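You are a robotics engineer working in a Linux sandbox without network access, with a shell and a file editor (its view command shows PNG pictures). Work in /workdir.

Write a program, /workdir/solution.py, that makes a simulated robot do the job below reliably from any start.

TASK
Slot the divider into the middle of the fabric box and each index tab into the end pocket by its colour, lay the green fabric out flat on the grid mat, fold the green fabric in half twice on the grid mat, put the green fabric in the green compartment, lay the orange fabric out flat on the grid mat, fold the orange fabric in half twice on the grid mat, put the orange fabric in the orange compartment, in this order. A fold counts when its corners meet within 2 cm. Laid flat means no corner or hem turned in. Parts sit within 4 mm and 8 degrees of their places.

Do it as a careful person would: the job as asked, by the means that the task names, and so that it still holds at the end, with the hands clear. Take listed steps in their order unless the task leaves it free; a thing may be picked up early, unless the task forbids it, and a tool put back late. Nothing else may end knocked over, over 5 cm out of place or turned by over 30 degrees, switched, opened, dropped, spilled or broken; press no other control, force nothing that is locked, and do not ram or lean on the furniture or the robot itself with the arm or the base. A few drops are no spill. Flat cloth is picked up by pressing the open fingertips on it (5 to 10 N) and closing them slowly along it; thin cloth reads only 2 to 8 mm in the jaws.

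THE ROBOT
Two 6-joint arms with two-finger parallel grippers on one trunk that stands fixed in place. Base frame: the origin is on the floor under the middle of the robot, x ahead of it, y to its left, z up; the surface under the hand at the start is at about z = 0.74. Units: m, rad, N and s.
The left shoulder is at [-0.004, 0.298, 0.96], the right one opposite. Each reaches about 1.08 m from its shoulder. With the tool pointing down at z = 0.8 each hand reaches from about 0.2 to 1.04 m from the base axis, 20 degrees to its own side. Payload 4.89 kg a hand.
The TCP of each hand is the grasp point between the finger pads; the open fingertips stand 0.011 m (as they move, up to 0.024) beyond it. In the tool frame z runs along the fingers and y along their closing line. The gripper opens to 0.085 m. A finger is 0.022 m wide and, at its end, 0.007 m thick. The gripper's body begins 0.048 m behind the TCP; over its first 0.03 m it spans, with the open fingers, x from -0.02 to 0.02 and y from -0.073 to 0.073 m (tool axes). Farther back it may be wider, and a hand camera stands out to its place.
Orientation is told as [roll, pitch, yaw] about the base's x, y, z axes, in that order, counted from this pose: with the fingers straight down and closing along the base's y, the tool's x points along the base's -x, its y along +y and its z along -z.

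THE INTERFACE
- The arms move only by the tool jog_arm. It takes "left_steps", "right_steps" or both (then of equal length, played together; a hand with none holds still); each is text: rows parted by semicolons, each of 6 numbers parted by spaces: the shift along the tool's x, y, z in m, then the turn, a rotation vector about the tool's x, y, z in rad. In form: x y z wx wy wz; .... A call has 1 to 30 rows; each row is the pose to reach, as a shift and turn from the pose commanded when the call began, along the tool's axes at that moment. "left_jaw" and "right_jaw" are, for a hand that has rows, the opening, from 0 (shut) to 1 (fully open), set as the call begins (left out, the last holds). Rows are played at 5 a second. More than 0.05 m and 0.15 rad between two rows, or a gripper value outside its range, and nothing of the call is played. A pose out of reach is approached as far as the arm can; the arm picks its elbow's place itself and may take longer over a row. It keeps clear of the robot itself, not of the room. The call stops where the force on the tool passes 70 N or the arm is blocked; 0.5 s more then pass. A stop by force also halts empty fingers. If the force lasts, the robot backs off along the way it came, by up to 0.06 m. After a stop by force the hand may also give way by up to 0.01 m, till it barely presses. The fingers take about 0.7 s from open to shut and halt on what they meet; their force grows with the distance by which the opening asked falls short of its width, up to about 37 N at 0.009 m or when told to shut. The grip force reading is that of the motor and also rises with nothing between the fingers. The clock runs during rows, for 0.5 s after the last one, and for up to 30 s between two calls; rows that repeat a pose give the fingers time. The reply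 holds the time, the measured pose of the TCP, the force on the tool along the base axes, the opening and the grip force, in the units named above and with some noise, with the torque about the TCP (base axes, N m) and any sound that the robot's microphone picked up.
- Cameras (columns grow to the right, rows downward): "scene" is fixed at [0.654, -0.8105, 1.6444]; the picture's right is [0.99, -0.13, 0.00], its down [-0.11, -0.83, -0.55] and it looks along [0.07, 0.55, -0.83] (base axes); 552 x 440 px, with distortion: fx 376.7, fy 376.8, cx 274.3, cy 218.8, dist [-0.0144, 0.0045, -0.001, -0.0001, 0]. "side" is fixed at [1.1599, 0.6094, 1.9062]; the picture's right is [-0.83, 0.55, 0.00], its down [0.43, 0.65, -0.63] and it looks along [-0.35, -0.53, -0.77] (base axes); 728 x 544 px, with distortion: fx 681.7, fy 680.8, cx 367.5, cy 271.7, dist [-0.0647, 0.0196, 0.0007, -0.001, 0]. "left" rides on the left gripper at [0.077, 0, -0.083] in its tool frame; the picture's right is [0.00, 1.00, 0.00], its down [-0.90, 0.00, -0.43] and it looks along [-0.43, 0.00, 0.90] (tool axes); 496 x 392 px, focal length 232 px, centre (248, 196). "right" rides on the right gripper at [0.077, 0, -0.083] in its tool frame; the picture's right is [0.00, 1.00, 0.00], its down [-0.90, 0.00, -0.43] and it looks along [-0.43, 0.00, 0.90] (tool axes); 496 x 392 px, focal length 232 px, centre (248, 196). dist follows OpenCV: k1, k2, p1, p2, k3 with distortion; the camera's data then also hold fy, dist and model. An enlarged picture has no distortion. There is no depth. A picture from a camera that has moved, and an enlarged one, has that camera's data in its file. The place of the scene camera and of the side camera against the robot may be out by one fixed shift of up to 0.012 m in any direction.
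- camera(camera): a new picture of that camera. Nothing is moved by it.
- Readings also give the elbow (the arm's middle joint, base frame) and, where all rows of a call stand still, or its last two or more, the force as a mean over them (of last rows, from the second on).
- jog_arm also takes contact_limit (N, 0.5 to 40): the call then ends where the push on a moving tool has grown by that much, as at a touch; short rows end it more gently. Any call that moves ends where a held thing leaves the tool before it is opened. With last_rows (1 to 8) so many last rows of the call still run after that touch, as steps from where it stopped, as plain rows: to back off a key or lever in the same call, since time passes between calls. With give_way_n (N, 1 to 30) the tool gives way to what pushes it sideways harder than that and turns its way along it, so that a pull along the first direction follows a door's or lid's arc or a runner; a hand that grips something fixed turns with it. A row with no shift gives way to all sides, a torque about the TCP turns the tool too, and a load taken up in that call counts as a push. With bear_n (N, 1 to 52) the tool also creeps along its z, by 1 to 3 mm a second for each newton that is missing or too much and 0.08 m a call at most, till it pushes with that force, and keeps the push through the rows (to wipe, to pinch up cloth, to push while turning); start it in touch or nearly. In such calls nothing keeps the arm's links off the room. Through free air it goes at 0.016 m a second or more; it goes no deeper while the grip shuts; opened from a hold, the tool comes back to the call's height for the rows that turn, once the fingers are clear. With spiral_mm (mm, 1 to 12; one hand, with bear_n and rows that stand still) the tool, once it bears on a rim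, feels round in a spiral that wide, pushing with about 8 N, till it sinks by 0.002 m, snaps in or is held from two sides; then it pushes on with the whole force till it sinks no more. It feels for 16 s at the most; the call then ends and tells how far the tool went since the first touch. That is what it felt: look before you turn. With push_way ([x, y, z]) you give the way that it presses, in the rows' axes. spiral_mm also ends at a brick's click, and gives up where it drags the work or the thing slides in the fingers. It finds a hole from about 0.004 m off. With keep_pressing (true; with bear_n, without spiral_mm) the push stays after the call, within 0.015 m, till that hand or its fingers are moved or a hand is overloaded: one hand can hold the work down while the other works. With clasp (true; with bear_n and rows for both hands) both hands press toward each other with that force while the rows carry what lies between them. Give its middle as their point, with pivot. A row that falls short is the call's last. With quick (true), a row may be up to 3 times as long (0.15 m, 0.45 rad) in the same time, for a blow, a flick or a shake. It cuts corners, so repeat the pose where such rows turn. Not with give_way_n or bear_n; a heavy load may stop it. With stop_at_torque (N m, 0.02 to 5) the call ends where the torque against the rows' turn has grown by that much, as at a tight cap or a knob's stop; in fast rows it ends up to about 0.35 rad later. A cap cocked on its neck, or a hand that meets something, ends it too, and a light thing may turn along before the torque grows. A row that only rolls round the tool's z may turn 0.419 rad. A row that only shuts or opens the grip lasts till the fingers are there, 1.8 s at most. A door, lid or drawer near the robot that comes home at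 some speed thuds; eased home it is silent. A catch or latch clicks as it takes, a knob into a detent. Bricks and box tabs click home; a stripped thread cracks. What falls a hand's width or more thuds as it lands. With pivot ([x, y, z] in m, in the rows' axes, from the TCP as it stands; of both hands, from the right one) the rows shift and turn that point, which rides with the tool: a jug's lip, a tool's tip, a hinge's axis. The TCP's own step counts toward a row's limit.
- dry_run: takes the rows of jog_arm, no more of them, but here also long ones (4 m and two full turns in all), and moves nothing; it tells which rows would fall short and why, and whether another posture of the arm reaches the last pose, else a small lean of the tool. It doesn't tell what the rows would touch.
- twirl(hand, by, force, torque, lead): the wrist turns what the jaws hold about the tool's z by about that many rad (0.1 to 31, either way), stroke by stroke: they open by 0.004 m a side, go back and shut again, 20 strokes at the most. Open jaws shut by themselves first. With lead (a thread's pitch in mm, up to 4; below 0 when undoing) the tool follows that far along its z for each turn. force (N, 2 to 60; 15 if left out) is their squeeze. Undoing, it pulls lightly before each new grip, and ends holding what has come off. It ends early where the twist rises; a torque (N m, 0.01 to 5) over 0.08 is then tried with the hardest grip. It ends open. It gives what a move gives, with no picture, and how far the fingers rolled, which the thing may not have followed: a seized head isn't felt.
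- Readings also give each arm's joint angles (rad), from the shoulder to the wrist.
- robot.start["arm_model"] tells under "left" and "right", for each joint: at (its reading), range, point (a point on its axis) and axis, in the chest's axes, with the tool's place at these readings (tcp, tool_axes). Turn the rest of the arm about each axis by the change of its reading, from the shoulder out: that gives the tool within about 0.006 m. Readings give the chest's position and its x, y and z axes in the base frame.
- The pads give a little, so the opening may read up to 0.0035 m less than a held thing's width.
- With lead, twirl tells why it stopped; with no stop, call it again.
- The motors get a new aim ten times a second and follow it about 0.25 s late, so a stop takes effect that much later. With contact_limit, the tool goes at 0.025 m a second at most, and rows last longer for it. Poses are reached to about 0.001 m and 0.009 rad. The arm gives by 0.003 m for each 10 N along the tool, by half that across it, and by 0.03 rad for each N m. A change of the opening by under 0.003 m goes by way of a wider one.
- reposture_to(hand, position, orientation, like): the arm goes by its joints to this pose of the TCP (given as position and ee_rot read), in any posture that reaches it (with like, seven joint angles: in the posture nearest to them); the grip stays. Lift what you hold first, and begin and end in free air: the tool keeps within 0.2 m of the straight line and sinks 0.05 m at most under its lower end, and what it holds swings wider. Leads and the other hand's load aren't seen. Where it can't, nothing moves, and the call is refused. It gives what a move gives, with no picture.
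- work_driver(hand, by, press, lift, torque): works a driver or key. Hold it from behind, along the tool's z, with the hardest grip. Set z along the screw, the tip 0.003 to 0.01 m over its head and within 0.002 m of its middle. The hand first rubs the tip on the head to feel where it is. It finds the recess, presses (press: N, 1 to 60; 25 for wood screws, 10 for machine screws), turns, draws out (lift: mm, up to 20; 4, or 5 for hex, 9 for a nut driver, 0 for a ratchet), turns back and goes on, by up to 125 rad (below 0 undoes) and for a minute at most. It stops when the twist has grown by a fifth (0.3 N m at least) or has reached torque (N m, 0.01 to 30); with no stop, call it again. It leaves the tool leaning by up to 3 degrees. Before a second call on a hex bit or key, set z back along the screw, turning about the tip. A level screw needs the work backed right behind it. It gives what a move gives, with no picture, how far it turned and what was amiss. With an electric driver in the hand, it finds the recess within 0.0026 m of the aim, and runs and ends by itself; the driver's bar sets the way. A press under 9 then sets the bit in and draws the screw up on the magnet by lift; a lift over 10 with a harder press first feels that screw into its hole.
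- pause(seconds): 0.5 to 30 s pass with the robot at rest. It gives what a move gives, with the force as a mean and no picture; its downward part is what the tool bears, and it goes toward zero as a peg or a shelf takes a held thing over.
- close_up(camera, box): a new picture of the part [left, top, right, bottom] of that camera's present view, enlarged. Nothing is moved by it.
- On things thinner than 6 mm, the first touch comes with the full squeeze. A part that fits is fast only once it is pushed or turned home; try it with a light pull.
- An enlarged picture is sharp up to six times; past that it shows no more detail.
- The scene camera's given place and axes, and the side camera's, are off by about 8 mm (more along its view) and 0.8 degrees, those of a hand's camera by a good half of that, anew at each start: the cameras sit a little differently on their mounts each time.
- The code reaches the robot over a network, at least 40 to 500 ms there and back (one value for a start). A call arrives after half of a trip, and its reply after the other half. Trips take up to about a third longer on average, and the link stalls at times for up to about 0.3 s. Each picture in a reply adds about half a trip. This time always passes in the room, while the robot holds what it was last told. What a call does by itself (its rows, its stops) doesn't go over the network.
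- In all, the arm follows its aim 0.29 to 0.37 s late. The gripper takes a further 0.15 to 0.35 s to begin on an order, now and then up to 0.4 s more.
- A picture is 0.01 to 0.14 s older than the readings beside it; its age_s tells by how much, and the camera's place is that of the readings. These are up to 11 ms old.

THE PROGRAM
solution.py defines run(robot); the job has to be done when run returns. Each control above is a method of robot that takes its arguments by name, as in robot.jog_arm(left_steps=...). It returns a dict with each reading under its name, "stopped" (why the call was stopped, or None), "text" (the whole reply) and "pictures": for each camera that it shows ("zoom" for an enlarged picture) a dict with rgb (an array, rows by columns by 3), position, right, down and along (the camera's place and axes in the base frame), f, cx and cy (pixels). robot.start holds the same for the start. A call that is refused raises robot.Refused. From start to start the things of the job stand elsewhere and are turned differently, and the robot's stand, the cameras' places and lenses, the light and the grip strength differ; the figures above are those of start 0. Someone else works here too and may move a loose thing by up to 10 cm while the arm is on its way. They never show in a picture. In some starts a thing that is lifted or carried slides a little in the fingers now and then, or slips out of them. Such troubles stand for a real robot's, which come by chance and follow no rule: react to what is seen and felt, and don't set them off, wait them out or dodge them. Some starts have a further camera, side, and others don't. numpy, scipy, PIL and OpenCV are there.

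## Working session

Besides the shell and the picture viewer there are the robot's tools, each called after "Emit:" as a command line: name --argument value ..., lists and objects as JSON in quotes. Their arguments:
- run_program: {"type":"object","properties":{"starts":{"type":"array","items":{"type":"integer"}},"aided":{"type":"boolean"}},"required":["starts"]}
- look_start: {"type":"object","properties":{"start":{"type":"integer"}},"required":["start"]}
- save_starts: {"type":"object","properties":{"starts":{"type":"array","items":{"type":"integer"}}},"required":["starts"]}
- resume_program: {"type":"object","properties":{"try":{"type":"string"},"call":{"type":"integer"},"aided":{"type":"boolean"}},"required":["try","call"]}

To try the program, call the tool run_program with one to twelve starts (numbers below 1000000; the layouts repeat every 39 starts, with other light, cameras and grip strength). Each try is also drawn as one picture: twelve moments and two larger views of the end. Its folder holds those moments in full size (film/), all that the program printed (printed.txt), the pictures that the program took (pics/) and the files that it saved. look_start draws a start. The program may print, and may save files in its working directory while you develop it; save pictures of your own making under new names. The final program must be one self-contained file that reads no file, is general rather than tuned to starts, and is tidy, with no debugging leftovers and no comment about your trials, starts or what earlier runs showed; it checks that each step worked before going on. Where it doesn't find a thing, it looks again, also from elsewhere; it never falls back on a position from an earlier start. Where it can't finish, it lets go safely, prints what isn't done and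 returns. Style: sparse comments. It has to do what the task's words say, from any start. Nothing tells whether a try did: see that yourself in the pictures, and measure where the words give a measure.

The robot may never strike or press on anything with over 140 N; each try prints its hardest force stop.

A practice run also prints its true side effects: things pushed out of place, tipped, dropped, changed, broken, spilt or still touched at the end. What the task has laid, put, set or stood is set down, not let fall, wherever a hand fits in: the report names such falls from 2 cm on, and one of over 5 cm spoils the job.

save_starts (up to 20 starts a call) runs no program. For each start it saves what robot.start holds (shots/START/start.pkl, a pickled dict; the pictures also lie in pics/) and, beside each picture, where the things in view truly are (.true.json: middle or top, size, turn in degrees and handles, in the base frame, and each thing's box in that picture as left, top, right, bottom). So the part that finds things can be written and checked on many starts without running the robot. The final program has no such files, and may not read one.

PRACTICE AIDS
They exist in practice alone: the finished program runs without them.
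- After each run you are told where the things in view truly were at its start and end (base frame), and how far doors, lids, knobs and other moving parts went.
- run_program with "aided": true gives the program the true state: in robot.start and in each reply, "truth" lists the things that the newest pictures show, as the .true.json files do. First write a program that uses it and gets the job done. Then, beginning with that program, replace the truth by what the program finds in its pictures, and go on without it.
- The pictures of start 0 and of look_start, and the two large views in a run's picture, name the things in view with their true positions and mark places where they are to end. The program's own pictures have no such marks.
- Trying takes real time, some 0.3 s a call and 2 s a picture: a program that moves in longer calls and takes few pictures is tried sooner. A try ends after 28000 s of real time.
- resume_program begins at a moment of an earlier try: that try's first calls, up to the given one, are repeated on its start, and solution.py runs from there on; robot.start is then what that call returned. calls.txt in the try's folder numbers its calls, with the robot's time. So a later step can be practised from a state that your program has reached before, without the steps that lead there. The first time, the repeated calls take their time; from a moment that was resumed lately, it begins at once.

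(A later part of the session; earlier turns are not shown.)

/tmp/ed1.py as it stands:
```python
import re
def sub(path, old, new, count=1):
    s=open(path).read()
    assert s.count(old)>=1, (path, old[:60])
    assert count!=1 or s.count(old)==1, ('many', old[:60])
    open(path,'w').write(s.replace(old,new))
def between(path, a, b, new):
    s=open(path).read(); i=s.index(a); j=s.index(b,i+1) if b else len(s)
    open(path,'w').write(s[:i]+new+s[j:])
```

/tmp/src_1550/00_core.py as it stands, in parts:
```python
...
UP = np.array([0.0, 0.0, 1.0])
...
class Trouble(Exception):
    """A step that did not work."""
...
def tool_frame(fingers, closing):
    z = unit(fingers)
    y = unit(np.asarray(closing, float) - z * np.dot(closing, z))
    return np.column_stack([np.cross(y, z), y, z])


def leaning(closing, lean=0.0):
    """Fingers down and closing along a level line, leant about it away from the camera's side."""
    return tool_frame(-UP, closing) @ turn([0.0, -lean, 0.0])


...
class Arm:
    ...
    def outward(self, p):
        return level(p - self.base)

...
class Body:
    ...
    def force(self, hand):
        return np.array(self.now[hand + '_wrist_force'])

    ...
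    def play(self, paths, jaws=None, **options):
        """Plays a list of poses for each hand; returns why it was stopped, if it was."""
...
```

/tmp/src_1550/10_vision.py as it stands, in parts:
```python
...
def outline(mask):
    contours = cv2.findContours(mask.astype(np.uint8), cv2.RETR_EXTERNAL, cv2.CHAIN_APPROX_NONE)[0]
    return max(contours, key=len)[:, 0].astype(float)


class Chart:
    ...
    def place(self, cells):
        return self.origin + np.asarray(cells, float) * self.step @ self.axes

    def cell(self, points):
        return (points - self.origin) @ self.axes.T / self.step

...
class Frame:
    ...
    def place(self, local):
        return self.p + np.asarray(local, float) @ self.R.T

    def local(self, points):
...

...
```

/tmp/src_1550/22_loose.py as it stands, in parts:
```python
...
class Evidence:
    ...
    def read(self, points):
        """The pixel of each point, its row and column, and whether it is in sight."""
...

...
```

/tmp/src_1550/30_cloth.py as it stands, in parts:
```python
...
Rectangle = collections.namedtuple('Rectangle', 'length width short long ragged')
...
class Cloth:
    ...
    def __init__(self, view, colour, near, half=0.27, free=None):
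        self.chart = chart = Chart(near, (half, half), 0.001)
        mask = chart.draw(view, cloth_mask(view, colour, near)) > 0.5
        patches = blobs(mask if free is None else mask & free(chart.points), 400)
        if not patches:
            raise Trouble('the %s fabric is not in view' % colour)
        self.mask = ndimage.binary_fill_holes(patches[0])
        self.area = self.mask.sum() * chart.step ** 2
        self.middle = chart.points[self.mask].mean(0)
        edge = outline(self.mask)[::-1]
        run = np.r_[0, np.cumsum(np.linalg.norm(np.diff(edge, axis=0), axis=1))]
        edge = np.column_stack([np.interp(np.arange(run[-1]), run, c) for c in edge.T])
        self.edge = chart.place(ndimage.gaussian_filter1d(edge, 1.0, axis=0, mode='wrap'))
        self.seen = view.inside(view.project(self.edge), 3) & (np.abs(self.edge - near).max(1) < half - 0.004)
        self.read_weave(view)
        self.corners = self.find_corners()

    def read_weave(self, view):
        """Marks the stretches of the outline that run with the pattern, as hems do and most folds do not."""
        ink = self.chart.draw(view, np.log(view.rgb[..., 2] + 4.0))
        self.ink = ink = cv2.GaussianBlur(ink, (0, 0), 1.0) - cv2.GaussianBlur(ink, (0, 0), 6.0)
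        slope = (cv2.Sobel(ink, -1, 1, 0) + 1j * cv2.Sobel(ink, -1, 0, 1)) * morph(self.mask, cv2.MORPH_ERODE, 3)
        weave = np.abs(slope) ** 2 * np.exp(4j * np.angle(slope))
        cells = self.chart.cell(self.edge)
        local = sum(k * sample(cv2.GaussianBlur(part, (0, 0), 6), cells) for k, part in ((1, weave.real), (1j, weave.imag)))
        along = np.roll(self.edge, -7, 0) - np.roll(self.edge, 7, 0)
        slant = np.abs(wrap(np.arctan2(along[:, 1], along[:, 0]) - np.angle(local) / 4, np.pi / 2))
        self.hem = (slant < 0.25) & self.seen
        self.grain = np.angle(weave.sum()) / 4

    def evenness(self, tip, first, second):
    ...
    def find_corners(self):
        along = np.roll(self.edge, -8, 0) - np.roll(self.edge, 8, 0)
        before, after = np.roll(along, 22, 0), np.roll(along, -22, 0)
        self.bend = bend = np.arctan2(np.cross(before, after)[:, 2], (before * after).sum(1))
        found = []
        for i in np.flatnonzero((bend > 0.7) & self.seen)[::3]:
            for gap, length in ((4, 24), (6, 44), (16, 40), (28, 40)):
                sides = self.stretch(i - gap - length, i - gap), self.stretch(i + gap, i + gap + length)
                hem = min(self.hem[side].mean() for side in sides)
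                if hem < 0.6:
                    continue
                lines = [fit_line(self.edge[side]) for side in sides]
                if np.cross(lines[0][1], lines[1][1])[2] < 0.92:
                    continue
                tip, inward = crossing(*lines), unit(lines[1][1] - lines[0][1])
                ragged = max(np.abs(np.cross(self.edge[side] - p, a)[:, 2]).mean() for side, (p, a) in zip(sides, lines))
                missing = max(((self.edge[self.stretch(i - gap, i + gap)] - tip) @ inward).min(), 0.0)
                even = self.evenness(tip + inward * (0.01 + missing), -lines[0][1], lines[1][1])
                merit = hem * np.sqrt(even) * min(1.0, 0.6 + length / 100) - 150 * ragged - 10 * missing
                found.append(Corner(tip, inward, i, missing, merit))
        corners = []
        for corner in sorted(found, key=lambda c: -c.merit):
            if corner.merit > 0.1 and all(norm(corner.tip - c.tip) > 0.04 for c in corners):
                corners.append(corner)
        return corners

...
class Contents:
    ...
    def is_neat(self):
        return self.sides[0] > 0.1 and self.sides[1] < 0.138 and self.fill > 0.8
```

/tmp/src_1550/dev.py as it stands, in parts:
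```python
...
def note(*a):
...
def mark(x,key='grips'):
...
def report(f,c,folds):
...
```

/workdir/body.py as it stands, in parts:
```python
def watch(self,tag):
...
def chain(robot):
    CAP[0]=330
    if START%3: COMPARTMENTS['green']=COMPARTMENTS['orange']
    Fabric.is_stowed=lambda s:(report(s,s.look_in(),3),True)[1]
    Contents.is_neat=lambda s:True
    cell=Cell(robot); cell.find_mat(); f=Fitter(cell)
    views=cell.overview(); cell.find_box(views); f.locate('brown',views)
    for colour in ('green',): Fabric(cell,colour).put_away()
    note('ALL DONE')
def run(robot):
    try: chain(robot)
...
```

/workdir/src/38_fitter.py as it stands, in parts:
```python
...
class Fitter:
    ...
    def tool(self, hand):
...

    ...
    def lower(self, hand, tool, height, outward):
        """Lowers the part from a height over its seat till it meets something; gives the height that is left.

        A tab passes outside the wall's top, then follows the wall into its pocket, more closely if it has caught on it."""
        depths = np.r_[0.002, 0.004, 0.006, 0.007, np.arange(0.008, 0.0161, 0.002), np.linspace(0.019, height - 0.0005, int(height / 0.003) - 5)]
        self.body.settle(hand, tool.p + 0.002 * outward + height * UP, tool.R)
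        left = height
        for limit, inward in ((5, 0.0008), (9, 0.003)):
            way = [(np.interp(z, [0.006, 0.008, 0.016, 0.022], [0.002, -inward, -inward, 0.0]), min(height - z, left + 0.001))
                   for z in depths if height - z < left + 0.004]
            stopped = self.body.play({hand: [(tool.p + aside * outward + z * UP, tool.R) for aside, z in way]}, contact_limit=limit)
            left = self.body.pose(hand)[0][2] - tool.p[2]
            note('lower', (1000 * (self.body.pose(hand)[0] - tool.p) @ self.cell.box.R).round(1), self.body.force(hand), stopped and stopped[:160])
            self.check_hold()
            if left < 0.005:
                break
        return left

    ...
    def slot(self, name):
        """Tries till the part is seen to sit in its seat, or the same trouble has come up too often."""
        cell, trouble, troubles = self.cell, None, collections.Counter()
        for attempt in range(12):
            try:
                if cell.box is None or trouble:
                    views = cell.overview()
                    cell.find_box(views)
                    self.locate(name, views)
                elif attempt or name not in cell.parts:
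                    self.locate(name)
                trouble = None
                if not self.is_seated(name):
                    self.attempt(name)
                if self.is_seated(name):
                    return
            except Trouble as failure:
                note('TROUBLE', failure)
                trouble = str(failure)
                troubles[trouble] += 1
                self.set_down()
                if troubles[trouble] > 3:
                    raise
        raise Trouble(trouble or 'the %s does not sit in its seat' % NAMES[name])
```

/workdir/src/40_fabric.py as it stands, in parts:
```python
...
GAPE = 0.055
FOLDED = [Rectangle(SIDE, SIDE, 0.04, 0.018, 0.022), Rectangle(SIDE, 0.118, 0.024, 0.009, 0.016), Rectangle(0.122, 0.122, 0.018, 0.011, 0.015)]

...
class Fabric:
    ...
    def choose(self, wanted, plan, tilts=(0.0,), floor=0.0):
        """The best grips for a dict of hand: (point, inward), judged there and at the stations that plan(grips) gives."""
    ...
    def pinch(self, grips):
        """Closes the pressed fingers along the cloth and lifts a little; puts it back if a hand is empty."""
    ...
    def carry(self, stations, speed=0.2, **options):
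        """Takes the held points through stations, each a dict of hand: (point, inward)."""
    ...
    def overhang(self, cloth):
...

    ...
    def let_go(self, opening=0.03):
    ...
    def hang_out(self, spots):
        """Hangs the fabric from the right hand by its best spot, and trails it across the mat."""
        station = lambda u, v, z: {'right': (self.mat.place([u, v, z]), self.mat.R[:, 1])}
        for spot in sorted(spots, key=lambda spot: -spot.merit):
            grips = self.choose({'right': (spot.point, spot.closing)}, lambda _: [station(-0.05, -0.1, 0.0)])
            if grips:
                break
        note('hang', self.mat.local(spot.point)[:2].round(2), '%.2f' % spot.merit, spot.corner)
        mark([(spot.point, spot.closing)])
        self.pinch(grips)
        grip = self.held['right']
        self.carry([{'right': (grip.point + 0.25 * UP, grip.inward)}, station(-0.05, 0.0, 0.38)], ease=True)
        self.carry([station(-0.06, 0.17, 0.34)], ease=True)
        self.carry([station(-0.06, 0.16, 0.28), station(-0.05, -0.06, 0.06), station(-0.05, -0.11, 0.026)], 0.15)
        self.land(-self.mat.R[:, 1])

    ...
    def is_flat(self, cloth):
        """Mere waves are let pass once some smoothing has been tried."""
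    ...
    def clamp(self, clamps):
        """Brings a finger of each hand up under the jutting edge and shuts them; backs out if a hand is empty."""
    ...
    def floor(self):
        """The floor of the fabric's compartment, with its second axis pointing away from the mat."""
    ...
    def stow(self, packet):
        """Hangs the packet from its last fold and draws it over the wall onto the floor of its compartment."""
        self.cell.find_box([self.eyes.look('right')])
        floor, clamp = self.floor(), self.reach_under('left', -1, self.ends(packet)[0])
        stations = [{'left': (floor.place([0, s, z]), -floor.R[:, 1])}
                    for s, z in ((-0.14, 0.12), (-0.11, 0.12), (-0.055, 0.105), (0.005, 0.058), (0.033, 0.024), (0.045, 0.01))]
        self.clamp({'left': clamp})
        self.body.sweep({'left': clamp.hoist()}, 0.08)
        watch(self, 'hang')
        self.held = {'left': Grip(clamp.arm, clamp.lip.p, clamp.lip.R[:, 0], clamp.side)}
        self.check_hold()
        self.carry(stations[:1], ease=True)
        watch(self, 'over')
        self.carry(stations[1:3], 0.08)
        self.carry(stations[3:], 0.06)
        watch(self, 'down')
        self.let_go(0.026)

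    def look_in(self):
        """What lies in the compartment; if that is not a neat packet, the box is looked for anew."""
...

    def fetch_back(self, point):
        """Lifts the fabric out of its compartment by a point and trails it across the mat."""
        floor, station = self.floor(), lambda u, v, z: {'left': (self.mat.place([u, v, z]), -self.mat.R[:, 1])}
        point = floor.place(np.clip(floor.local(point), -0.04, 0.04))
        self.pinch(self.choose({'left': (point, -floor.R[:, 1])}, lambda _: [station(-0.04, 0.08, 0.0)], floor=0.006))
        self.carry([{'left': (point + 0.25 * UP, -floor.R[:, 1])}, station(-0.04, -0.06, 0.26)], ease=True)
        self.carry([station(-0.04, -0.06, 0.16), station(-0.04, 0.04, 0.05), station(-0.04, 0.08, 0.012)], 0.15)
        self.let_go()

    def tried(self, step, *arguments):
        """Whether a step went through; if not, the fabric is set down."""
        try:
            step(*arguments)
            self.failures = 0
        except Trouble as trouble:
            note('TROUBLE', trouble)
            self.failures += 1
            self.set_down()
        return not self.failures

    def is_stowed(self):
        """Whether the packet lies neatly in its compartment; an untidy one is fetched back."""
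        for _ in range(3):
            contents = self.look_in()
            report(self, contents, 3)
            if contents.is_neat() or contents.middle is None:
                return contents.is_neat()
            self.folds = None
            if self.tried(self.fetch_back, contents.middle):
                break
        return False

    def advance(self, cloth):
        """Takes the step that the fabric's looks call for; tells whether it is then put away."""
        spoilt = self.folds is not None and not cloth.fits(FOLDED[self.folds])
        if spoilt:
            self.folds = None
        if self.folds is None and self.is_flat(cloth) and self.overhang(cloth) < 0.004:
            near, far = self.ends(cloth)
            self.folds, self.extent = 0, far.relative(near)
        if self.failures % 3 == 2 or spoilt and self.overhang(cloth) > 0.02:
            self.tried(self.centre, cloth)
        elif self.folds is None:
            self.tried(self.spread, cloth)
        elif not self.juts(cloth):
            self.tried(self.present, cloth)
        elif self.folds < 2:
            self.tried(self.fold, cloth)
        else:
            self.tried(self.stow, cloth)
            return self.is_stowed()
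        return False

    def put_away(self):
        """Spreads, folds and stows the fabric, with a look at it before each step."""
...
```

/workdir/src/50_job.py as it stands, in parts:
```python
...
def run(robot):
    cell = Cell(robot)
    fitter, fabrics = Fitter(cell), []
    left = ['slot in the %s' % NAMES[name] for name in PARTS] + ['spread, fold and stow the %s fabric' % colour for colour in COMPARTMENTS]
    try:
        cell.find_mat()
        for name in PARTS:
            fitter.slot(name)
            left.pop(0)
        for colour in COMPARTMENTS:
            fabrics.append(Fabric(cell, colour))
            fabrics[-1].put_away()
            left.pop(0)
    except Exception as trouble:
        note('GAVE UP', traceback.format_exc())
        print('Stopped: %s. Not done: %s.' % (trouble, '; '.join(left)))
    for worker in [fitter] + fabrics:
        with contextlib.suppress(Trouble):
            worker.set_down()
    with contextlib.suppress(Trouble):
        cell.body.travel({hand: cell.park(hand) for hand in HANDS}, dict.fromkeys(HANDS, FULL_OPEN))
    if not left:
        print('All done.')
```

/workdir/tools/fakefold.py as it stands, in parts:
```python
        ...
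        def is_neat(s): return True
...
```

View /workdir/view/a.png

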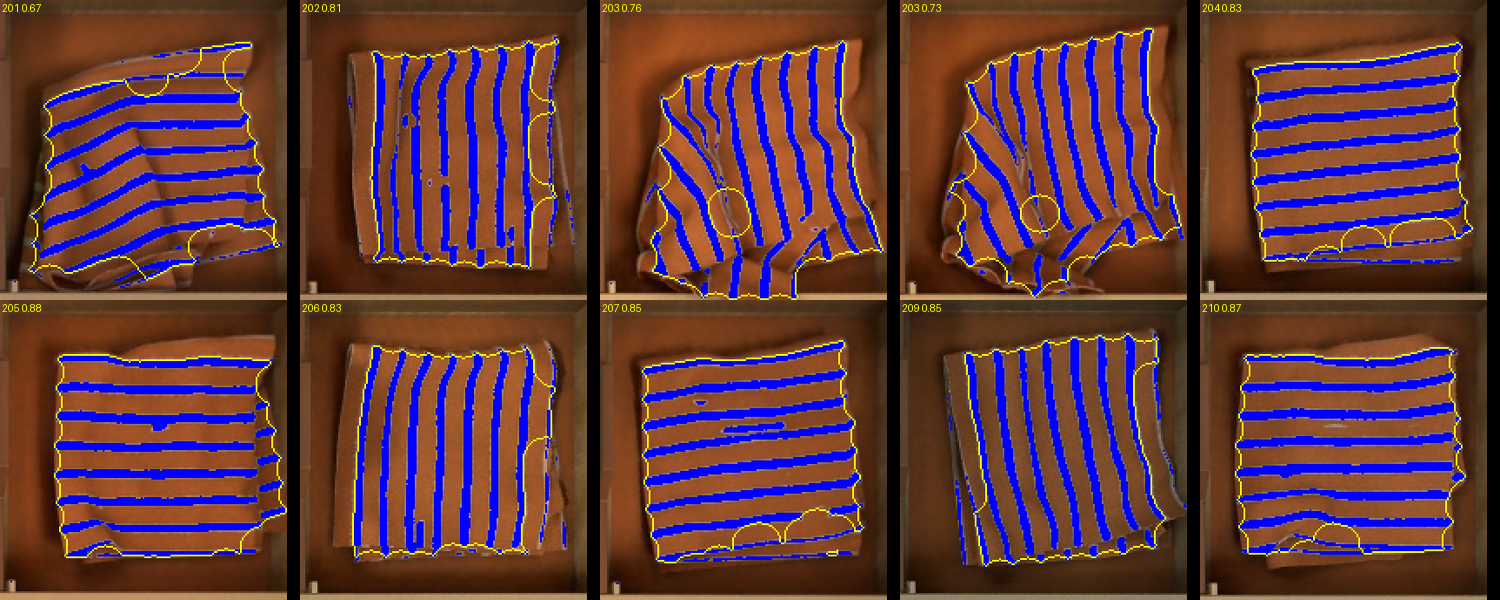

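```bash
cd /workdir; cat > /tmp/e42.py <<'E'
exec(open('/tmp/ed1.py').read())
F='src/40_fabric.py'; C='src/30_cloth.py'
sub(C,'''            mask = ndimage.binary_fill_holes(patches[0])
            self.middle = chart.points[mask].mean(0)
            self.sides = np.sort(cv2.minAreaRect(outline(mask).astype(np.float32))[1]) * chart.step
            self.fill = mask.sum() * chart.step ** 2 / self.sides.prod()
''','''            hull = cv2.convexHull(outline(patches[0]).astype(np.float32))
            self.middle = chart.points[patches[0]].mean(0)
            self.sides = np.sort(cv2.minAreaRect(hull)[1]) * chart.step
            self.fill = cv2.contourArea(hull) * chart.step ** 2 / self.sides.prod()
''')
sub(C,'return self.sides[0] > 0.1 and self.sides[1] < 0.138 and self.fill > 0.8','return self.sides[0] > 0.088 and 0.108 < self.sides[1] < 0.14 and self.fill > 0.86')
sub(F,'Rectangle(0.122, 0.122, 0.018, 0.011, 0.015)','Rectangle(0.122, 0.122, 0.018, 0.013, 0.015)')
sub(F,'''        stations = [{'left': (floor.place([0, s, z]), -floor.R[:, 1])}
                    for s, z in ((-0.14, 0.12), (-0.11, 0.12), (-0.055, 0.105), (0.005, 0.058), (0.033, 0.024), (0.045, 0.01))]
''','''        stations = [{'left': (floor.place([0, s, z]) - 0.003 * clamp.arm.outward(floor.p), -floor.R[:, 1])}
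                    for s, z in ((-0.14, 0.12), (-0.11, 0.12), (-0.055, 0.105), (0.003, 0.058), (0.029, 0.024), (0.04, 0.01))]
''')
for t in ('hang','over','down'): sub(F,"        watch(self, '%s')\n"%t,'')
E
python /tmp/e42.py; cd tools; python t_neat.py 031 032 | sed 's/ reg [0-9.]*//g'; cd ..; for n in 203 211 205; do echo == $n; awk '/STOWED green/{f=1} /FOLD0 orange/{exit} f' runs/031_start$n/notes.txt | grep -v -E "closed|box" | cut -c1-130; done
```

```text
031_start200 green [126. 135.] 0.91
031_start201 green [121. 128.] 0.94 | orange [128. 145.] 0.84
031_start202 green [122. 127.] 0.94 | orange [107. 132.] 0.94
031_start203 green [125. 126.] 0.94 | orange [132. 141.] 0.85 | orange [130. 144.] 0.84
031_start204 green [123. 130.] 0.94 | orange [114. 129.] 0.94
031_start205 green [120. 128.] 0.95 | orange [116. 133.] 0.93
031_start206 green [123. 124.] 0.95 | orange [115. 121.] 0.91
031_start207 green [121. 126.] 0.97 | orange [115. 125.] 0.95
031_start208 green [120. 123.] 0.95
031_start209 green [123. 130.] 0.96 | orange [112. 128.] 0.96
031_start210 green [122. 124.] 0.96 | orange [117. 132.] 0.95
031_start211 green [121. 123.] 0.96
032_start140 green [119. 123.] 0.95
032_start141 green [124. 136.] 0.96
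032_start142 green [119. 120.] 0.95
032_start143 green [120. 122.] 0.93
032_start144 green [126. 127.] 0.97
032_start145 green [121. 121.] 0.92
032_start146 green [117. 125.] 0.92
032_start147 green [124. 126.] 0.97
032_start148 green [115. 119.] 0.95
032_start149 green [115. 119.] 0.95
032_start150 green [124. 127.] 0.97
032_start151 green [120. 121.] 0.95
== 203
[240 424 #56] STOWED green None None [125. 126.] 0.88 True
[250 436 #61] cloth 0.0178
[250 436 #61] hang [ 0.1 -0.4] 0.53 False
[255 449 #61] OFF right 0.0056 0.007 stopped in row 2 (right hand): the held thing left the tool; the commanded pose is now the me
[260 457 #61] TROUBLE the pinch missed the orange fabric
[266 462 #64] cloth 0.0187
[266 462 #64] hang [ 0.1  -0.41] 0.75 True
[288 505 #67] cloth 0.0210
[288 505 #67] pair 1.04/1.10 n4  -1.0 t0.4 [-0.06  0.02]d0.59 [-0.06 -0.1 ]e0.25
[295 525 #67] taut 0.099 0.005 3.5
[312 552 #70] cloth 0.0272
[312 552 #70] pair 2.26/2.26 n1 hem 1.0 t0.0 [-0.03  0.11]C0.85 [ 0.07 -0.04]C0.93
[319 571 #70] taut 0.173 0.006 6.6
[335 596 #73] cloth 0.0283
[335 596 #73] pair 1.80/1.80 n1 hem 1.0 t0.2 [0.03 0.07]d0.57 [ 0.07 -0.06]C0.87
[342 614 #73] taut 0.114 0.002 2.4
[358 644 #76] cloth 0.0297
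[358 644 #76] pair 1.49/1.49 n1 hem -1.0 t0.4 [-0.04 -0.09]d0.46 [ 0.07 -0.08]d0.44
[365 665 #76] taut 0.089 0.005 1.6
[381 693 #79] cloth 0.0303
[381 693 #79] hang [-0.12  0.03] 0.62 False
[386 707 #79] OFF right 0.0031 0.010 stopped in row 2 (right hand): the held thing left the tool; the commanded pose is now the me
[391 716 #79] TROUBLE the pinch missed the orange fabric
[399 724 #83] cloth 0.0305
[399 724 #83] pair 1.57/1.57 n1 hem -1.0 t0.2 [-0.17  0.05]e0.53 [-0.12 -0.07]d0.43
[406 741 #83] taut 0.140 0.026 1.9
[422 768 #86] cloth 0.0300
[422 768 #86] pair 2.00/2.07 n5 hem -1.0 t0.4 [-0.06  0.09]e0.42 [-0.1  -0.05]C0.92
[429 787 #86] taut 0.139 0.014 0.9
[446 817 #89] cloth 0.0320
[446 817 #89] pair 2.44/2.44 n1 hem -1.0 t0.0 [-0.07  0.09]C0.56 [-0.12 -0.11]C0.99
[453 837 #89] taut 0.219 0.032 1.6
[469 863 #92] cloth 0.0536 [22. -4. 10. 12.  9. 10.] 
[469 863 #92] scrape [0.15 0.05] 20 12 2.61 0.104
[482 896 #95] cloth 0.0548 [18. -3. 16. 13.  8.  8.] 
[482 896 #95] flaw [-0.09 -0.08] 22 0
[498 919 #98] cloth 0.0559 [17. -0.  8. 10.  8.  7.] 
[498 919 #98] scrape [-0.13 -0.12] 22 10 -0.73 0.083
[510 942 #101] cloth 0.0555 [18.  0.  8.  9. 11.  8.] 
[510 942 #101] flaw [-0.11 -0.1 ] 20 0
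[526 964 #104] cloth 0.0562 [17.  3.  8.  8. 11.  8.] 
[526 964 #104] pair 3.26/3.26 n1 hem 1.0 t0.2 [-0.1  0.1]C1.02 [0.1  0.06]C1.00
[533 984 #104] taut 0.184 0.016 1.2
[550 1018 #107] cloth 0.0582 [10.  4.  9.  8. 18.  7.] 
[550 1018 #107] scrape [-0.14  0.12] 23 8 0.66 0.071
[562 1040 #110] cloth 0.0568 [19.  2.  9.  8.  9.  8.] 
[562 1040 #110] scrape [-0.14 -0.11] 17 8 -0.69 0.086
[574 1063 #113] cloth 0.0569 [18.  2.  9.  6. 12.  9.] 
[574 1063 #113] flaw [-0.11 -0.1 ] 12 0
[590 1088 #116] cloth 0.0580 [14.  2.  8.  6. 10.  7.] FLAT
== 211
[240 410 #58] STOWED green None None [121. 123.] 0.92 True
[250 424 #63] cloth 0.0179
[250 424 #63] hang [ 0.09 -0.4 ] 0.50 False
[272 468 #66] cloth 0.0271
[272 468 #66] pair 1.68/1.72 n3  -1.0 t0.2 [-0.03  0.08]C0.99 [-0.02 -0.11]C0.41
[279 482 #66] taut 0.190 0.013 1.3
[295 508 #69] cloth 0.0279
[295 508 #69] pair 1.89/1.89 n1 hem 1.0 t0.4 [-0.04  0.11]C0.92 [0.02 0.02]C0.62
[302 526 #69] taut 0.111 0.024 1.1
[312 546 #69] OFF left 0.0080 0.008 None
[318 555 #72] cloth 0.0297
[318 555 #72] pair 1.24/1.44 n11 hem -1.0 t0.2 [0.   0.01]e0.12 [-0.03 -0.14]C0.69
[325 577 #72] taut 0.162 0.027 1.7
[342 606 #75] cloth 0.0275
[342 606 #75] hang [0.   0.01] 0.77 True
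[364 651 #78] cloth 0.0213
[364 651 #78] pair 1.58/1.58 n1 hem -1.0 t0.4 [-0.13 -0.02]C0.68 [-0.03 -0.12]C0.27
[371 673 #78] taut 0.132 0.010 1.2
[388 701 #81] cloth 0.0215
[388 701 #81] pair 1.93/1.93 n1 hem -1.0 t0.0 [-0.05  0.1 ]C0.51 [-0.11 -0.09]C0.48
[395 722 #81] taut 0.205 0.025 1.7
[412 750 #84] cloth 0.0207
[412 750 #84] pair 1.93/1.93 n1 hem -1.0 t0.0 [-0.08  0.08]C0.33 [-0.08 -0.12]C0.66
[419 770 #84] taut 0.205 0.024 0.8
[436 798 #87] cloth 0.0217
[436 798 #87] hang [-0.1  -0.11] 0.97 True
[458 842 #90] cloth 0.0274
[458 842 #90] pair 1.82/1.82 n1  -1.0 t0.2 [-0.08  0.05]d0.54 [-0.05 -0.14]C0.98
[465 863 #90] taut 0.199 0.028 1.9
[481 887 #93] cloth 0.0279
[481 887 #93] pair 2.02/2.02 n1  1.0 t0.0 [0.01 0.06]C0.82 [-0.07 -0.09]C0.90
[488 907 #93] taut 0.188 0.026 1.0
[507 941 #97] cloth 0.0533 [23. -6.  8.  5. 11. 15.] 
[507 941 #97] flaw [-0.06 -0.05] 15 0
[517 958 #97] flaw [-0.06  0.03] 12 0
[535 980 #101] cloth 0.0550 [18. -6.  6.  5.  8. 10.] 
[535 980 #101] flaw [-0.08 -0.05] 7 0
[553 1006 #105] cloth 0.0553 [16. -7.  6.  6.  8.  8.] FLAT
[553 1006 #105] shift [ 0.021 -0.012] 0.42
[564 1021 #108] cloth 0.0549 [16. -8.  7.  6.  8.  9.] FLAT
== 205
[265 466 #65] STOWED green None None [120. 128.] 0.90 True
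[275 479 #70] cloth 0.0178
[275 479 #70] hang [ 0.1 -0.4] 0.50 False
[284 493 #70] TROUBLE the pinch missed the orange fabric
[290 500 #73] cloth 0.0183
[290 500 #73] hang [ 0.09 -0.41] 0.54 False
[315 552 #77] cloth 0.0295
[315 552 #77] pair 2.32/2.32 n1 hem -1.0 t0.2 [-0.08  0.05]d0.57 [-0.15 -0.1 ]C0.90
[322 573 #77] taut 0.164 0.021 0.0
[338 605 #80] cloth 0.0269
[338 605 #80] pair 2.05/2.05 n2 hem -1.0 t0.2 [-0.1   0.06]d0.35 [-0.1  -0.11]C0.85
[345 625 #80] taut 0.160 0.015 1.5
[361 653 #83] cloth 0.0273
[361 653 #83] pair 2.27/2.27 n1 hem -1.0 t0.2 [-0.1   0.08]d0.42 [-0.12 -0.11]C0.95
[368 673 #83] taut 0.177 0.015 1.9
[384 699 #86] cloth 0.0263
[384 699 #86] hang [-0.1 -0.1] 0.89 True
[406 742 #89] cloth 0.0253
[406 742 #89] pair 1.69/1.71 n3 hem -1.0 t0.2 [-0.07  0.03]C0.47 [-0.05 -0.11]C0.83
[413 763 #89] taut 0.166 0.041 1.2
[430 800 #92] cloth 0.0501 [68.  6. 11.  9. 13. 21.] 
[430 800 #92] pair 3.09/3.09 n1 hem 1.0 t0.0 [0.05 0.06]C0.95 [ 0.03 -0.13]C0.92
[437 818 #92] taut 0.196 0.013 1.8
[453 844 #95] cloth 0.0563 [25. -0.  6.  6. 12. 10.] 
[453 844 #95] flaw [-0.07 -0.1 ] 10 0
[463 862 #95] flaw [ 0.09 -0.06] 10 22
[470 875 #95] flaw [0.07 0.14] 9 0
[476 881 #98] cloth 0.0585 [ 7. -2.  5.  8.  7.  6.] 
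[476 881 #98] scrape [0.09 0.16] 11 8 2.11 0.073
[488 909 #101] cloth 0.0577 [ 9. -3.  6.  7.  6.  7.] FLAT
```

```bash
cd /workdir; tail -22 runs/031_start203/notes.txt | grep -E '^\[' | cut -c1-140; grep -h -B1 "pinch missed" runs/03[12]_start*/notes.txt | grep closed | cut -c1-60 | tr '\n' ';'; echo; grep -h "closed" runs/03[12]_start*/notes.txt | wc -l; grep -n -E "note\(|mark\(|report\(|truly\(|traceback" src/[0-9]*.py | grep -v -E "^\S+\s+(note|mark|report)\(.*\)$"; sed -n 1,20p src/00_core.py; ls runs/032_start140 runs/032_start140/pics | head -30; cat runs/032_start140/printed.txt
```

```text
[673 1247 #134] box [0.8047 0.0544 0.7386] -9.2 0.00
[677 1252 #136] box [0.8045 0.0546 0.7384] -9.2 0.68
[679 1254 #137] STOWED orange None None [130. 142.] 0.75 False
[683 1268 #137] closed 4.7
[694 1290 #140] cloth 0.0189
[694 1290 #140] pair 1.16/1.16 n1 hem 1.0 t0.4 [-0.02  0.06]C0.34 [ 0.   -0.04]e0.51
[698 1300 #140] closed 3.2 1.5
[701 1306 #140] taut 0.119 0.025 0.4
[717 1334 #143] cloth 0.0442
[717 1334 #143] GAVE UP Traceback (most recent call last):
[718 1337 #143] END
[600 1221 #123] closed 0.1;[665 1235 #133] closed 6.9;[279 486 #70] closed 0.0;[697 1208 #182] closed 0.2;[734 1283 #188] closed 7.8 0.0;[238 444 #58] closed 1.6;[293 507 #69] closed 0.1;[36 59 #14] closed 0.0 1.8;[36 72 #14] closed 0.2 2.4;[36 55 #14] closed 0.9 0.0;
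123
src/40_fabric.py:415:                note('pair', '%.2f/%.2f n%d' % (score, max(p[0] for p in pairs), len(tried)), 'hem' * bool(shared), lead, 't%.1f' % abs(grips['left'].tilt),
"""Fits the divider and index tabs into the fabric box, then spreads, folds and stows both fabrics."""
import collections
import contextlib
import copy
import itertools

import cv2
import numpy as np
from scipy import ndimage
from scipy.optimize import least_squares
from scipy.spatial.transform import Rotation

HANDS = ('left', 'right')
UP = np.array([0.0, 0.0, 1.0])
TOOL_DOWN = np.diag([-1.0, 1.0, -1.0])
FULL_OPEN = 0.085
FINGERTIP = 0.0245


class Trouble(Exception):
runs/032_start140:
calls.txt
film
film.png
log.pkl
notes.txt
pics
printed.txt
solution.py

runs/032_start140/pics:
000_left.json
000_left.png
000_right.json
000_right.png
000_scene.json
000_scene.png
000_side.json
000_side.png
007_right.json
007_right.png
008_left.json
008_left.png
011_right.json
011_right.png
014_right.json
014_right.png
016_right.json
016_right.png
019_right.json
```

```bash
cd /workdir; sed -n 20,160p src/00_core.py; sed -n 1,100p src/10_vision.py
```

```text
class Trouble(Exception):
    """A step that did not work."""


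# ---------------------------------------------------------------- geometry

def unit(v):
    v = np.asarray(v, float)
    return v / max(np.linalg.norm(v), 1e-12)


def norm(v):
    return float(np.linalg.norm(v))


def turn(v):
    return cv2.Rodrigues(np.array(v, float))[0]


def rotvec(R):
    return Rotation.from_matrix(R).as_rotvec()


def heading(angle):
    return np.array([np.cos(angle), np.sin(angle), 0.0])


def bearing(v):
    return float(np.arctan2(v[1], v[0]))


def wrap(angle, period=2 * np.pi):
    return (angle + period / 2) % period - period / 2


def at_height(p, z):
    return np.array([p[0], p[1], z])


def level(v):
    return unit(at_height(v, 0.0))


def tool_frame(fingers, closing):
    z = unit(fingers)
    y = unit(np.asarray(closing, float) - z * np.dot(closing, z))
    return np.column_stack([np.cross(y, z), y, z])


def leaning(closing, lean=0.0):
    """Fingers down and closing along a level line, leant about it away from the camera's side."""
    return tool_frame(-UP, closing) @ turn([0.0, -lean, 0.0])


def finger_reach(opening):
    """How far the fingertips stand beyond the TCP."""
    return np.interp(opening, [0.02, 0.036, 0.052], [FINGERTIP, 0.0235, 0.021])


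def flipped(R):
    return R @ np.diag([-1.0, -1.0, 1.0])


def raised(pose, by):
    return pose[0] + by * UP, pose[1]


def other(hand):
    return HANDS[hand == 'left']


def eased(n):
    s = np.arange(1, n + 1) / n
    return s * s * (3 - 2 * s)


class Arm:
    """Kinematics of one arm, from the model in the start's readings."""
    JOINTS = [0, 1, 3, 4, 5, 6]
    LINKS = [0.075, 0.075, 0.065, 0.058, 0.05]
    HAND = np.array([[0, 0, 0.008, 0.016], [0, -0.028, -0.028, 0.018], [0, 0.028, -0.028, 0.018], [0, -0.048, -0.06, 0.023],
                     [0, 0.048, -0.06, 0.023], [0, 0, -0.085, 0.043], [0.077, 0, -0.088, 0.028], [-0.042, 0, -0.075, 0.024]])

    def __init__(self, model, chest, axes):
        axes = np.array(axes, float)
        self.at = np.array(model['at'])[self.JOINTS]
        self.limits = np.array(model['range'])[self.JOINTS]
        self.points = np.array(model['point'])[self.JOINTS] @ axes + chest
        self.axes = np.array([unit(a) for a in np.array(model['axis'])[self.JOINTS] @ axes])
        self.tcp = np.array(model['tcp']) @ axes + chest
        self.R = (np.array(model['tool_axes']) @ axes).T
        self.base = self.points[0]
        self.hand_length = np.dot(self.tcp - self.points[4], self.R[:, 2])
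        self.wrist = self.tcp - self.hand_length * self.R[:, 2]
        self.normal = self.axes[1]
        self.in_plane = UP + 1j * np.cross(self.normal, UP)
        self.senses = np.sign(np.r_[self.axes[0] @ UP, self.axes[1:4] @ self.normal, 1, 1])
        self.wrist_side = np.sign(np.cross(self.R[:, 2], self.normal) @ self.axes[4])
        self.sixth_by_fifth = np.cross(self.axes[4], self.axes[5])

    def forward(self, q):
        R, t, points, axes = np.eye(3), np.zeros(3), [], []
        for point, axis, change in zip(self.points, self.axes, q - self.at):
            points.append(R @ point + t)
            axes.append(R @ axis)
            Q = cv2.Rodrigues(axes[-1] * change)[0]
            R, t = Q @ R, Q @ (t - points[-1]) + points[-1]
        return R @ self.tcp + t, R @ self.R, np.array(points), np.array(axes)

    def solve(self, p, R, spare=0.1, any_roll=False):
        """Joint angles for a pose in the arm's first posture, or None if a joint would be near its end."""
        wrist = p - self.hand_length * R[:, 2] - self.base
        offset = (self.wrist - self.base) @ self.normal / np.hypot(*wrist[:2])
        swing = bearing(wrist) + np.arccos(np.clip(offset, -1, 1)) - bearing(self.normal)
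        back = turn(-swing * UP)
        pitch = np.angle(-1j * self.wrist_side * (back @ R[:, 2] @ self.in_plane) / (self.axes[4] @ self.in_plane))
        shoulder, upper, fore = np.diff(self.points[:4], axis=0) @ self.in_plane
        target = back @ wrist @ self.in_plane - shoulder + (self.points[3] - self.wrist) @ self.in_plane * np.exp(1j * pitch)
        cosine = (abs(target) ** 2 - abs(upper) ** 2 - abs(fore) ** 2) / abs(2 * upper * fore)
        if abs(cosine) > 1:
            return None
        elbow = np.copysign(np.arccos(cosine), np.angle(fore / upper)) - np.angle(fore / upper)
        lift = np.angle(target / (upper + fore * np.exp(1j * elbow)))
        rest = turn(-pitch * self.normal) @ back @ R @ self.R.T
        fifth, sixth = rest @ self.axes[5], self.axes[4] @ rest
        changes = [swing, lift, elbow, pitch - lift - elbow, np.arctan2(fifth @ self.sixth_by_fifth, fifth @ self.axes[5]),
                   np.arctan2(sixth @ self.sixth_by_fifth, sixth @ self.axes[4])]
        middle = self.limits.mean(1)
        q = middle + wrap(self.at + self.senses * changes - middle)
        room = self.limits[:, 1] - middle - np.abs(q - middle)
        return q if room[:5 if any_roll else 6].min() > spare and room[2] > 2 * spare else None

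    def outward(self, p):
        return level(p - self.base)

    def balls(self, p, R):
        """The forearm, wrist and hand at a pose as rows of centre and radius; None if out of reach."""
        q = self.solve(p, R)
        if q is None:
            return None
        joints = np.column_stack([np.vstack([self.forward(q)[2][2:5], p - np.outer([self.hand_length, 0.13], R[:, 2])]), self.LINKS])


# ---------------------------------------------------------------- pictures

class View:
    """A picture with its camera's place; R's columns are the picture's right, down and along."""

    def __init__(self, picture, white=None):
        self.rgb = picture['rgb']
        self.p = np.array(picture['position'], float)
        self.R = Rotation.from_matrix(np.column_stack([picture[k] for k in ('right', 'down', 'along')])).as_matrix()
        self.f = np.array([picture['f'], picture.get('fy') or picture['f']], float)
        self.centre = np.array([picture['cx'], picture['cy']], float) - 0.5
        self.dist = np.zeros(5) if picture.get('dist') is None else np.array(picture['dist'], float)
        self.size = np.array(self.rgb.shape[1::-1])
        self.white = np.ones(3) if white is None else white
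        self.known = {}

    def move_to(self, frame):
        self.p, self.R = frame.p, frame.R

    def project(self, points):
        d = (np.asarray(points, float) - self.p) @ self.R
        xy = d[..., :2] / np.maximum(d[..., 2:], 1e-3)
        if self.dist.any():
            r2 = np.minimum((xy ** 2).sum(-1, keepdims=True), 1.5)
            xy = xy * (1 + self.dist[0] * r2 + self.dist[1] * r2 ** 2)
        return xy * self.f + self.centre

    def rays(self, pixels):
        xy = (np.asarray(pixels, float) - self.centre) / self.f
        r2 = (xy ** 2).sum(-1, keepdims=True)
        xy = xy / (1 + self.dist[0] * r2 + self.dist[1] * r2 ** 2)
        d = np.concatenate([xy, np.ones_like(r2)], -1) @ self.R.T
        return d / np.linalg.norm(d, axis=-1, keepdims=True)

    def on_plane(self, pixels, z):
        d = self.rays(pixels)
        return self.p + d * (z - self.p[2]) / np.minimum(d[..., 2:], -1e-3)

    def inside(self, pixels, margin=0):
        return ((pixels >= margin) & (pixels <= self.size - 1 - margin)).all(-1)

    def scale(self, point):
        """Pixels per metre at a point."""
        return self.f[0] / max((point - self.p) @ self.R[:, 2], 0.02)

    def tones(self, blur=0.8):
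        """Log ratios red/green and blue/green after white balance, and the brightness."""
        rgb = cv2.GaussianBlur(self.rgb.astype(np.float32), (0, 0), blur) / self.white.astype(np.float32)
        log = np.log(rgb + 4)
        return log[..., 0] - log[..., 1], log[..., 2] - log[..., 1], rgb.mean(-1)


def sample(image, pixels, order=1):
    return ndimage.map_coordinates(image, [pixels[..., 1], pixels[..., 0]], order=order, mode='nearest')


def disc(radius):
    return cv2.getStructuringElement(cv2.MORPH_ELLIPSE, (2 * max(int(round(radius)), 1) + 1,) * 2)


def morph(mask, operation, radius):
    return cv2.morphologyEx(mask.astype(np.uint8), operation, disc(radius)) > 0


def blobs(mask, least=1):
    """The connected patches of a mask, largest first."""
    n, labels, stats, _ = cv2.connectedComponentsWithStats(mask.astype(np.uint8))
    order = 1 + np.argsort(-stats[1:, cv2.CC_STAT_AREA])
    return [labels == i for i in order[:12] if stats[i, cv2.CC_STAT_AREA] >= least]


def outline(mask):
    contours = cv2.findContours(mask.astype(np.uint8), cv2.RETR_EXTERNAL, cv2.CHAIN_APPROX_NONE)[0]
    return max(contours, key=len)[:, 0].astype(float)


class Chart:
    """A level map of part of the table, with its first axis along the columns."""

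    def __init__(self, centre, half, step, angle=0.0):
        self.step, self.axes = step, np.array([heading(angle), heading(angle + np.pi / 2)])
        self.origin = centre - np.asarray(half) @ self.axes
        columns, rows = (int(2 * h / step) + 1 for h in half)
        self.points = self.place(np.stack(np.meshgrid(np.arange(columns), np.arange(rows)), -1))

    def place(self, cells):
        return self.origin + np.asarray(cells, float) * self.step @ self.axes

    def cell(self, points):
        return (points - self.origin) @ self.axes.T / self.step

    def draw(self, view, image):
        """The image as it lies on the map; zero where the view does not reach."""
        pixels = view.project(self.points).astype(np.float32)
        return cv2.remap(image.astype(np.float32), pixels, None, cv2.INTER_LINEAR)


def relief(views, chart, heights):
```

```bash
cd /workdir; cat > /tmp/unused.py <<'E'
import ast,re,sys,collections
src=open(sys.argv[1]).read(); t=ast.parse(src)
words=collections.Counter(re.findall(r'[A-Za-z_]\w*',re.sub(r'"""[\s\S]*?"""','',src)))
for n in ast.walk(t):
    if isinstance(n,(ast.FunctionDef,ast.ClassDef)) and words[n.name]<2 and not n.name.startswith('__'): print('unused def',n.name,n.lineno)
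for n in t.body:
    if isinstance(n,ast.Assign):
        for x in ast.walk(n.targets[0]):
            if isinstance(x,ast.Name) and words[x.id]<2: print('unused const',x.id)
loads={n.attr for n in ast.walk(t) if isinstance(n,ast.Attribute) and isinstance(n.ctx,ast.Load)}
for n in ast.walk(t):
    if isinstance(n,ast.Attribute) and isinstance(n.ctx,ast.Store) and n.attr not in loads: print('unused attr',n.attr,n.lineno)
    if isinstance(n,ast.FunctionDef):
        st={x.id for x in ast.walk(n) if isinstance(x,ast.Name) and isinstance(x.ctx,ast.Store)}|{a.arg for a in n.args.args}
        ld={x.id for x in ast.walk(n) if isinstance(x,ast.Name) and isinstance(x.ctx,ast.Load)}
        for v in st-ld-{'_','self','cls'}: print('unused var',n.name,v,n.lineno)
for c in t.body:
    if isinstance(c,ast.ClassDef):
        for n in c.body:
            if isinstance(n,ast.FunctionDef) and n.name not in loads and not n.name.startswith('__'): print('unused method',c.name,n.name)
import builtins
defined={x.id for x in ast.walk(t) if isinstance(x,ast.Name) and isinstance(x.ctx,ast.Store)}|{n.name for n in ast.walk(t) if isinstance(n,(ast.FunctionDef,ast.ClassDef))}|{a.arg for a in ast.walk(t) if isinstance(a,ast.arg)}|{(a.asname or a.name) for n in ast.walk(t) if isinstance(n,(ast.Import,ast.ImportFrom)) for a in n.names}|{n.name for n in ast.walk(t) if isinstance(n,ast.ExceptHandler)}|set(dir(builtins))
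for x in ast.walk(t):
    if isinstance(x,ast.Name) and x.id not in defined: print('UNDEFINED',x.id,x.lineno)
print(len(src.splitlines()),'lines; longest',max(map(len,src.splitlines())))
E
cat > final.py <<'E'
"""Builds the final solution.py from src/, without the logging calls."""
import ast,glob,sys
src=''.join(open(f).read() for f in sorted(glob.glob('/workdir/src/[0-9]*.py')))
drop=set()
for n in ast.walk(ast.parse(src)):
    if isinstance(n,ast.Expr) and isinstance(n.value,ast.Call) and getattr(n.value.func,'id','') in('note','mark','report'):
        drop|=set(range(n.lineno,n.end_lineno+1))
out=''.join(l for i,l in enumerate(src.splitlines(True),1) if i not in drop)
compile(out,'solution.py','exec')
open(sys.argv[1] if len(sys.argv)>1 else '/workdir/solution.py','w').write(out)
E
python final.py /tmp/final_try.py; python /tmp/unused.py /tmp/final_try.py; grep -n "#" /tmp/final_try.py
```

```text
unused var blobs n 366
unused var lower stopped 1744
unused attr grain 1023
unused attr bend 1037
2507 lines; longest 165
24:# ---------------------------------------------------------------- geometry
165:# ---------------------------------------------------------------- motion
302:# ---------------------------------------------------------------- pictures
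495:# ---------------------------------------------------------------- cameras and the mat
608:# ---------------------------------------------------------------- seeing the box, the divider and the tabs
799:# ---------------------------------------------------------------- finding a part that has fallen
935:# ---------------------------------------------------------------- seeing the fabrics
1219:# ---------------------------------------------------------------- the table
1349:# ---------------------------------------------------------------- fitting the divider and the tabs
1877:# ---------------------------------------------------------------- handling the fabrics
2484:# ---------------------------------------------------------------- the job
```

```bash
cd /workdir; cat > /tmp/e43.py <<'E'
exec(open('/tmp/ed1.py').read())
F='src/40_fabric.py'; C='src/30_cloth.py'; G='src/38_fitter.py'; J='src/50_job.py'
sub('src/10_vision.py','    n, labels, stats, _ =','    _, labels, stats, _ =')
sub(C,'        self.grain = np.angle(weave.sum()) / 4\n','')
sub(C,'self.bend = bend =','bend =')
sub(C,'self.fill > 0.86','self.fill > 0.87')
sub(G,"stopped = self.body.play({hand: [(tool.p + aside","self.body.play({hand: [(tool.p + aside")
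sub(G,", self.body.force(hand), stopped and stopped[:160])",", self.body.force(hand))")
sub(G,"                trouble = str(failure)\n","                print('Setback: %s.' % failure)\n                trouble = str(failure)\n")
sub(F,"            note('TROUBLE', trouble)\n","            note('TROUBLE', trouble)\n            print('Setback: %s.' % trouble)\n")
sub(F,"        self.carry(stations[3:], 0.06)\n","        self.carry(stations[3:], 0.025, contact_limit=12)\n")
sub(F,'''        for spot in sorted(spots, key=lambda spot: -spot.merit):
            grips = self.choose({'right': (spot.point, spot.closing)}, lambda _: [station(-0.05, -0.1, 0.0)])
            if grips:
                break
        note('hang', self.mat.local(spot.point)[:2].round(2), '%.2f' % spot.merit, spot.corner)
        mark([(spot.point, spot.closing)])
        self.pinch(grips)
''','''        options = (self.choose({'right': (spot.point, spot.closing)}, lambda _: [station(-0.05, -0.1, 0.0)])
                   for spot in sorted(spots, key=lambda spot: -spot.merit))
        note('hang')
        self.pinch(next(filter(None, options), None))
''')
between(F,'    def fetch_back(','    def tried(','''    def fetch_back(self, near):
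        """Lifts the fabric out of its compartment, near a point, and trails it across the mat."""
        floor, station = self.floor(), lambda u, v, z: {'left': (self.mat.place([u, v, z]), -self.mat.R[:, 1])}
        point = floor.place(np.clip(floor.local(near) + np.r_[self.cell.chance.uniform(-0.015, 0.015, 2), 0], -0.04, 0.04))
        self.pinch(self.choose({'left': (point, -floor.R[:, 1])}, lambda _: [station(-0.04, 0.08, 0.0)], floor=0.006))
        self.carry([{'left': (point + 0.25 * UP, -floor.R[:, 1])}, station(-0.04, -0.06, 0.26)], ease=True)
        self.carry([station(-0.04, -0.06, 0.16), station(-0.04, 0.04, 0.05), station(-0.04, 0.08, 0.012)], 0.15)
        self.let_go()

''')
between(F,'    def is_stowed(','    def advance(','''    def is_stowed(self):
        """Whether the packet lies neatly in its compartment; an untidy one is fetched back."""
        for attempt in range(6):
            contents = self.look_in()
            report(self, contents, 3)
            if contents.middle is None or contents.is_neat() and not attempt:
                return contents.is_neat()
            print('Setback: the %s fabric lies untidily in its compartment.' % self.colour)
            self.folds = None
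            if self.tried(self.fetch_back, contents.middle):
                return False
        raise Trouble('the %s fabric cannot be taken out of its compartment' % self.colour)

''')
sub(F,'''        if spoilt:
            self.folds = None
        if self.folds is None and self.is_flat(cloth) and self.overhang(cloth) < 0.004:
''','''        if spoilt:
            print('Setback: the %s fabric is out of shape.' % self.colour)
            self.folds = None
        if self.folds is None and self.is_flat(cloth) and self.overhang(cloth) < 0.004:
            print('The %s fabric lies flat on the mat.' % self.colour)
''')
sub(F,'''            except Trouble as trouble:
                note('LOST', trouble)
''','''            except (Trouble, ValueError, IndexError) as trouble:
                note('LOST', traceback.format_exc())
                print('Setback: %s.' % trouble)
''')
sub(J,"            fitter.slot(name)\n            left.pop(0)\n","            fitter.slot(name)\n            print('Done: %s.' % left.pop(0))\n")
sub(J,"put_away()\n            left.pop(0)\n","put_away()\n            print('Done: %s.' % left.pop(0))\n")
E
python /tmp/e43.py; cp body_job31.py body.py; sh mk.sh; python tools/fakefold.py 0 3 | tail -12; python final.py /tmp/final_try.py; python /tmp/unused.py /tmp/final_try.py; grep -n "leaning(.*,.*)" /tmp/final_try.py | cut -c1-150
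```

```text
The orange fabric lies flat on the mat.
[17 9 #5] cloth 0.0581 [ 6. -5.  1.  1.  1.  2.] FLAT
[28 24 #8] FOLD0 orange [ 6. -5.  4.  3.] True [[31, -73], [27, 167], [-213, 162], [-209, -77]]
[32 35 #8] clamped True None 2.0/1.20 2.0/0.99
[41 50 #11] FOLD1 orange [6. 1. 1. 4.] True [[31, -73], [27, 165], [-92, 164], [-87, -77]]
[52 69 #14] FOLD1 orange [5. 1. 4. 3.] True [[30, -17], [28, 102], [-212, 96], [-210, -21]]
[56 79 #14] clamped True None 2.0/1.20
[65 94 #17] FOLD2 orange [ 2. -1.  2.  4.] True [[32, -20], [33, 100], [-88, 100], [-88, -20]]
[76 110 #20] FOLD2 orange [ 4. -1.  3.  2.] True [[-88, -14], [-91, 107], [-211, 102], [-209, -16]]
[81 120 #21] clamped True None 2.0/1.20
[89 143 #22] STOWED orange None None [0. 0.] 1.00 True

2510 lines; longest 165
69:def leaning(closing, lean=0.0):
1249:        body, (p, R) = self.body, (at_height(point, TABLE_GUESS + FINGERTIP), leaning(np.cross(UP, self.body.arms['right'].outward(point))))
1908:            R = turn(-axis * lean) @ leaning(self.side * inward) @ turn([0.0, self.tilt, 0.0])
2044:                    away = -np.sign((point - middle) @ leaning(side * inward)[:, 0])
```

```bash
cd /workdir; cat > /tmp/e44.py <<'E'
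exec(open('/tmp/ed1.py').read())
between('src/00_core.py','def leaning(','def finger_reach','''def upright(closing):
    """Fingers straight down and closing along a level line."""
    return tool_frame(-UP, closing)


''')
E
python /tmp/e44.py; grep -n "upright" src/*.py | cut -c1-120; sed -i 's/\bleaning(/upright(/g' src/[0-9]*.py; sh mk.sh; python tools/fakefold.py 3 | tail -3; python final.py; python /tmp/unused.py solution.py; cp solution.py /tmp/final_v1.py; cp -r src /tmp/src_1610; tail -32 solution.py
```

```text
src/00_core.py:69:def upright(closing):
src/20_solids.py:186:    """The frame set exactly upright or flat, if it nearly is."""
src/38_fitter.py:19:    """The holds in which a part can be slotted in, the most upright first."""
[81 120 #21] clamped True None 2.0/1.20
[89 143 #22] STOWED orange None None [0. 0.] 1.00 True

2510 lines; longest 165
                print('Setback: %s.' % trouble)
                near, lost = None, lost + 1
                self.set_down()
                if lost > 3:
                    raise
        raise Trouble('the %s fabric does not come to lie as it should' % self.colour)


# ---------------------------------------------------------------- the job

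def run(robot):
    cell = Cell(robot)
    fitter, fabrics = Fitter(cell), []
    left = ['slot in the %s' % NAMES[name] for name in PARTS] + ['spread, fold and stow the %s fabric' % colour for colour in COMPARTMENTS]
    try:
        cell.find_mat()
        for name in PARTS:
            fitter.slot(name)
            print('Done: %s.' % left.pop(0))
        for colour in COMPARTMENTS:
            fabrics.append(Fabric(cell, colour))
            fabrics[-1].put_away()
            print('Done: %s.' % left.pop(0))
    except Exception as trouble:
        print('Stopped: %s. Not done: %s.' % (trouble, '; '.join(left)))
    for worker in [fitter] + fabrics:
        with contextlib.suppress(Trouble):
            worker.set_down()
    with contextlib.suppress(Trouble):
        cell.body.travel({hand: cell.park(hand) for hand in HANDS}, dict.fromkeys(HANDS, FULL_OPEN))
    if not left:
        print('All done.')
```

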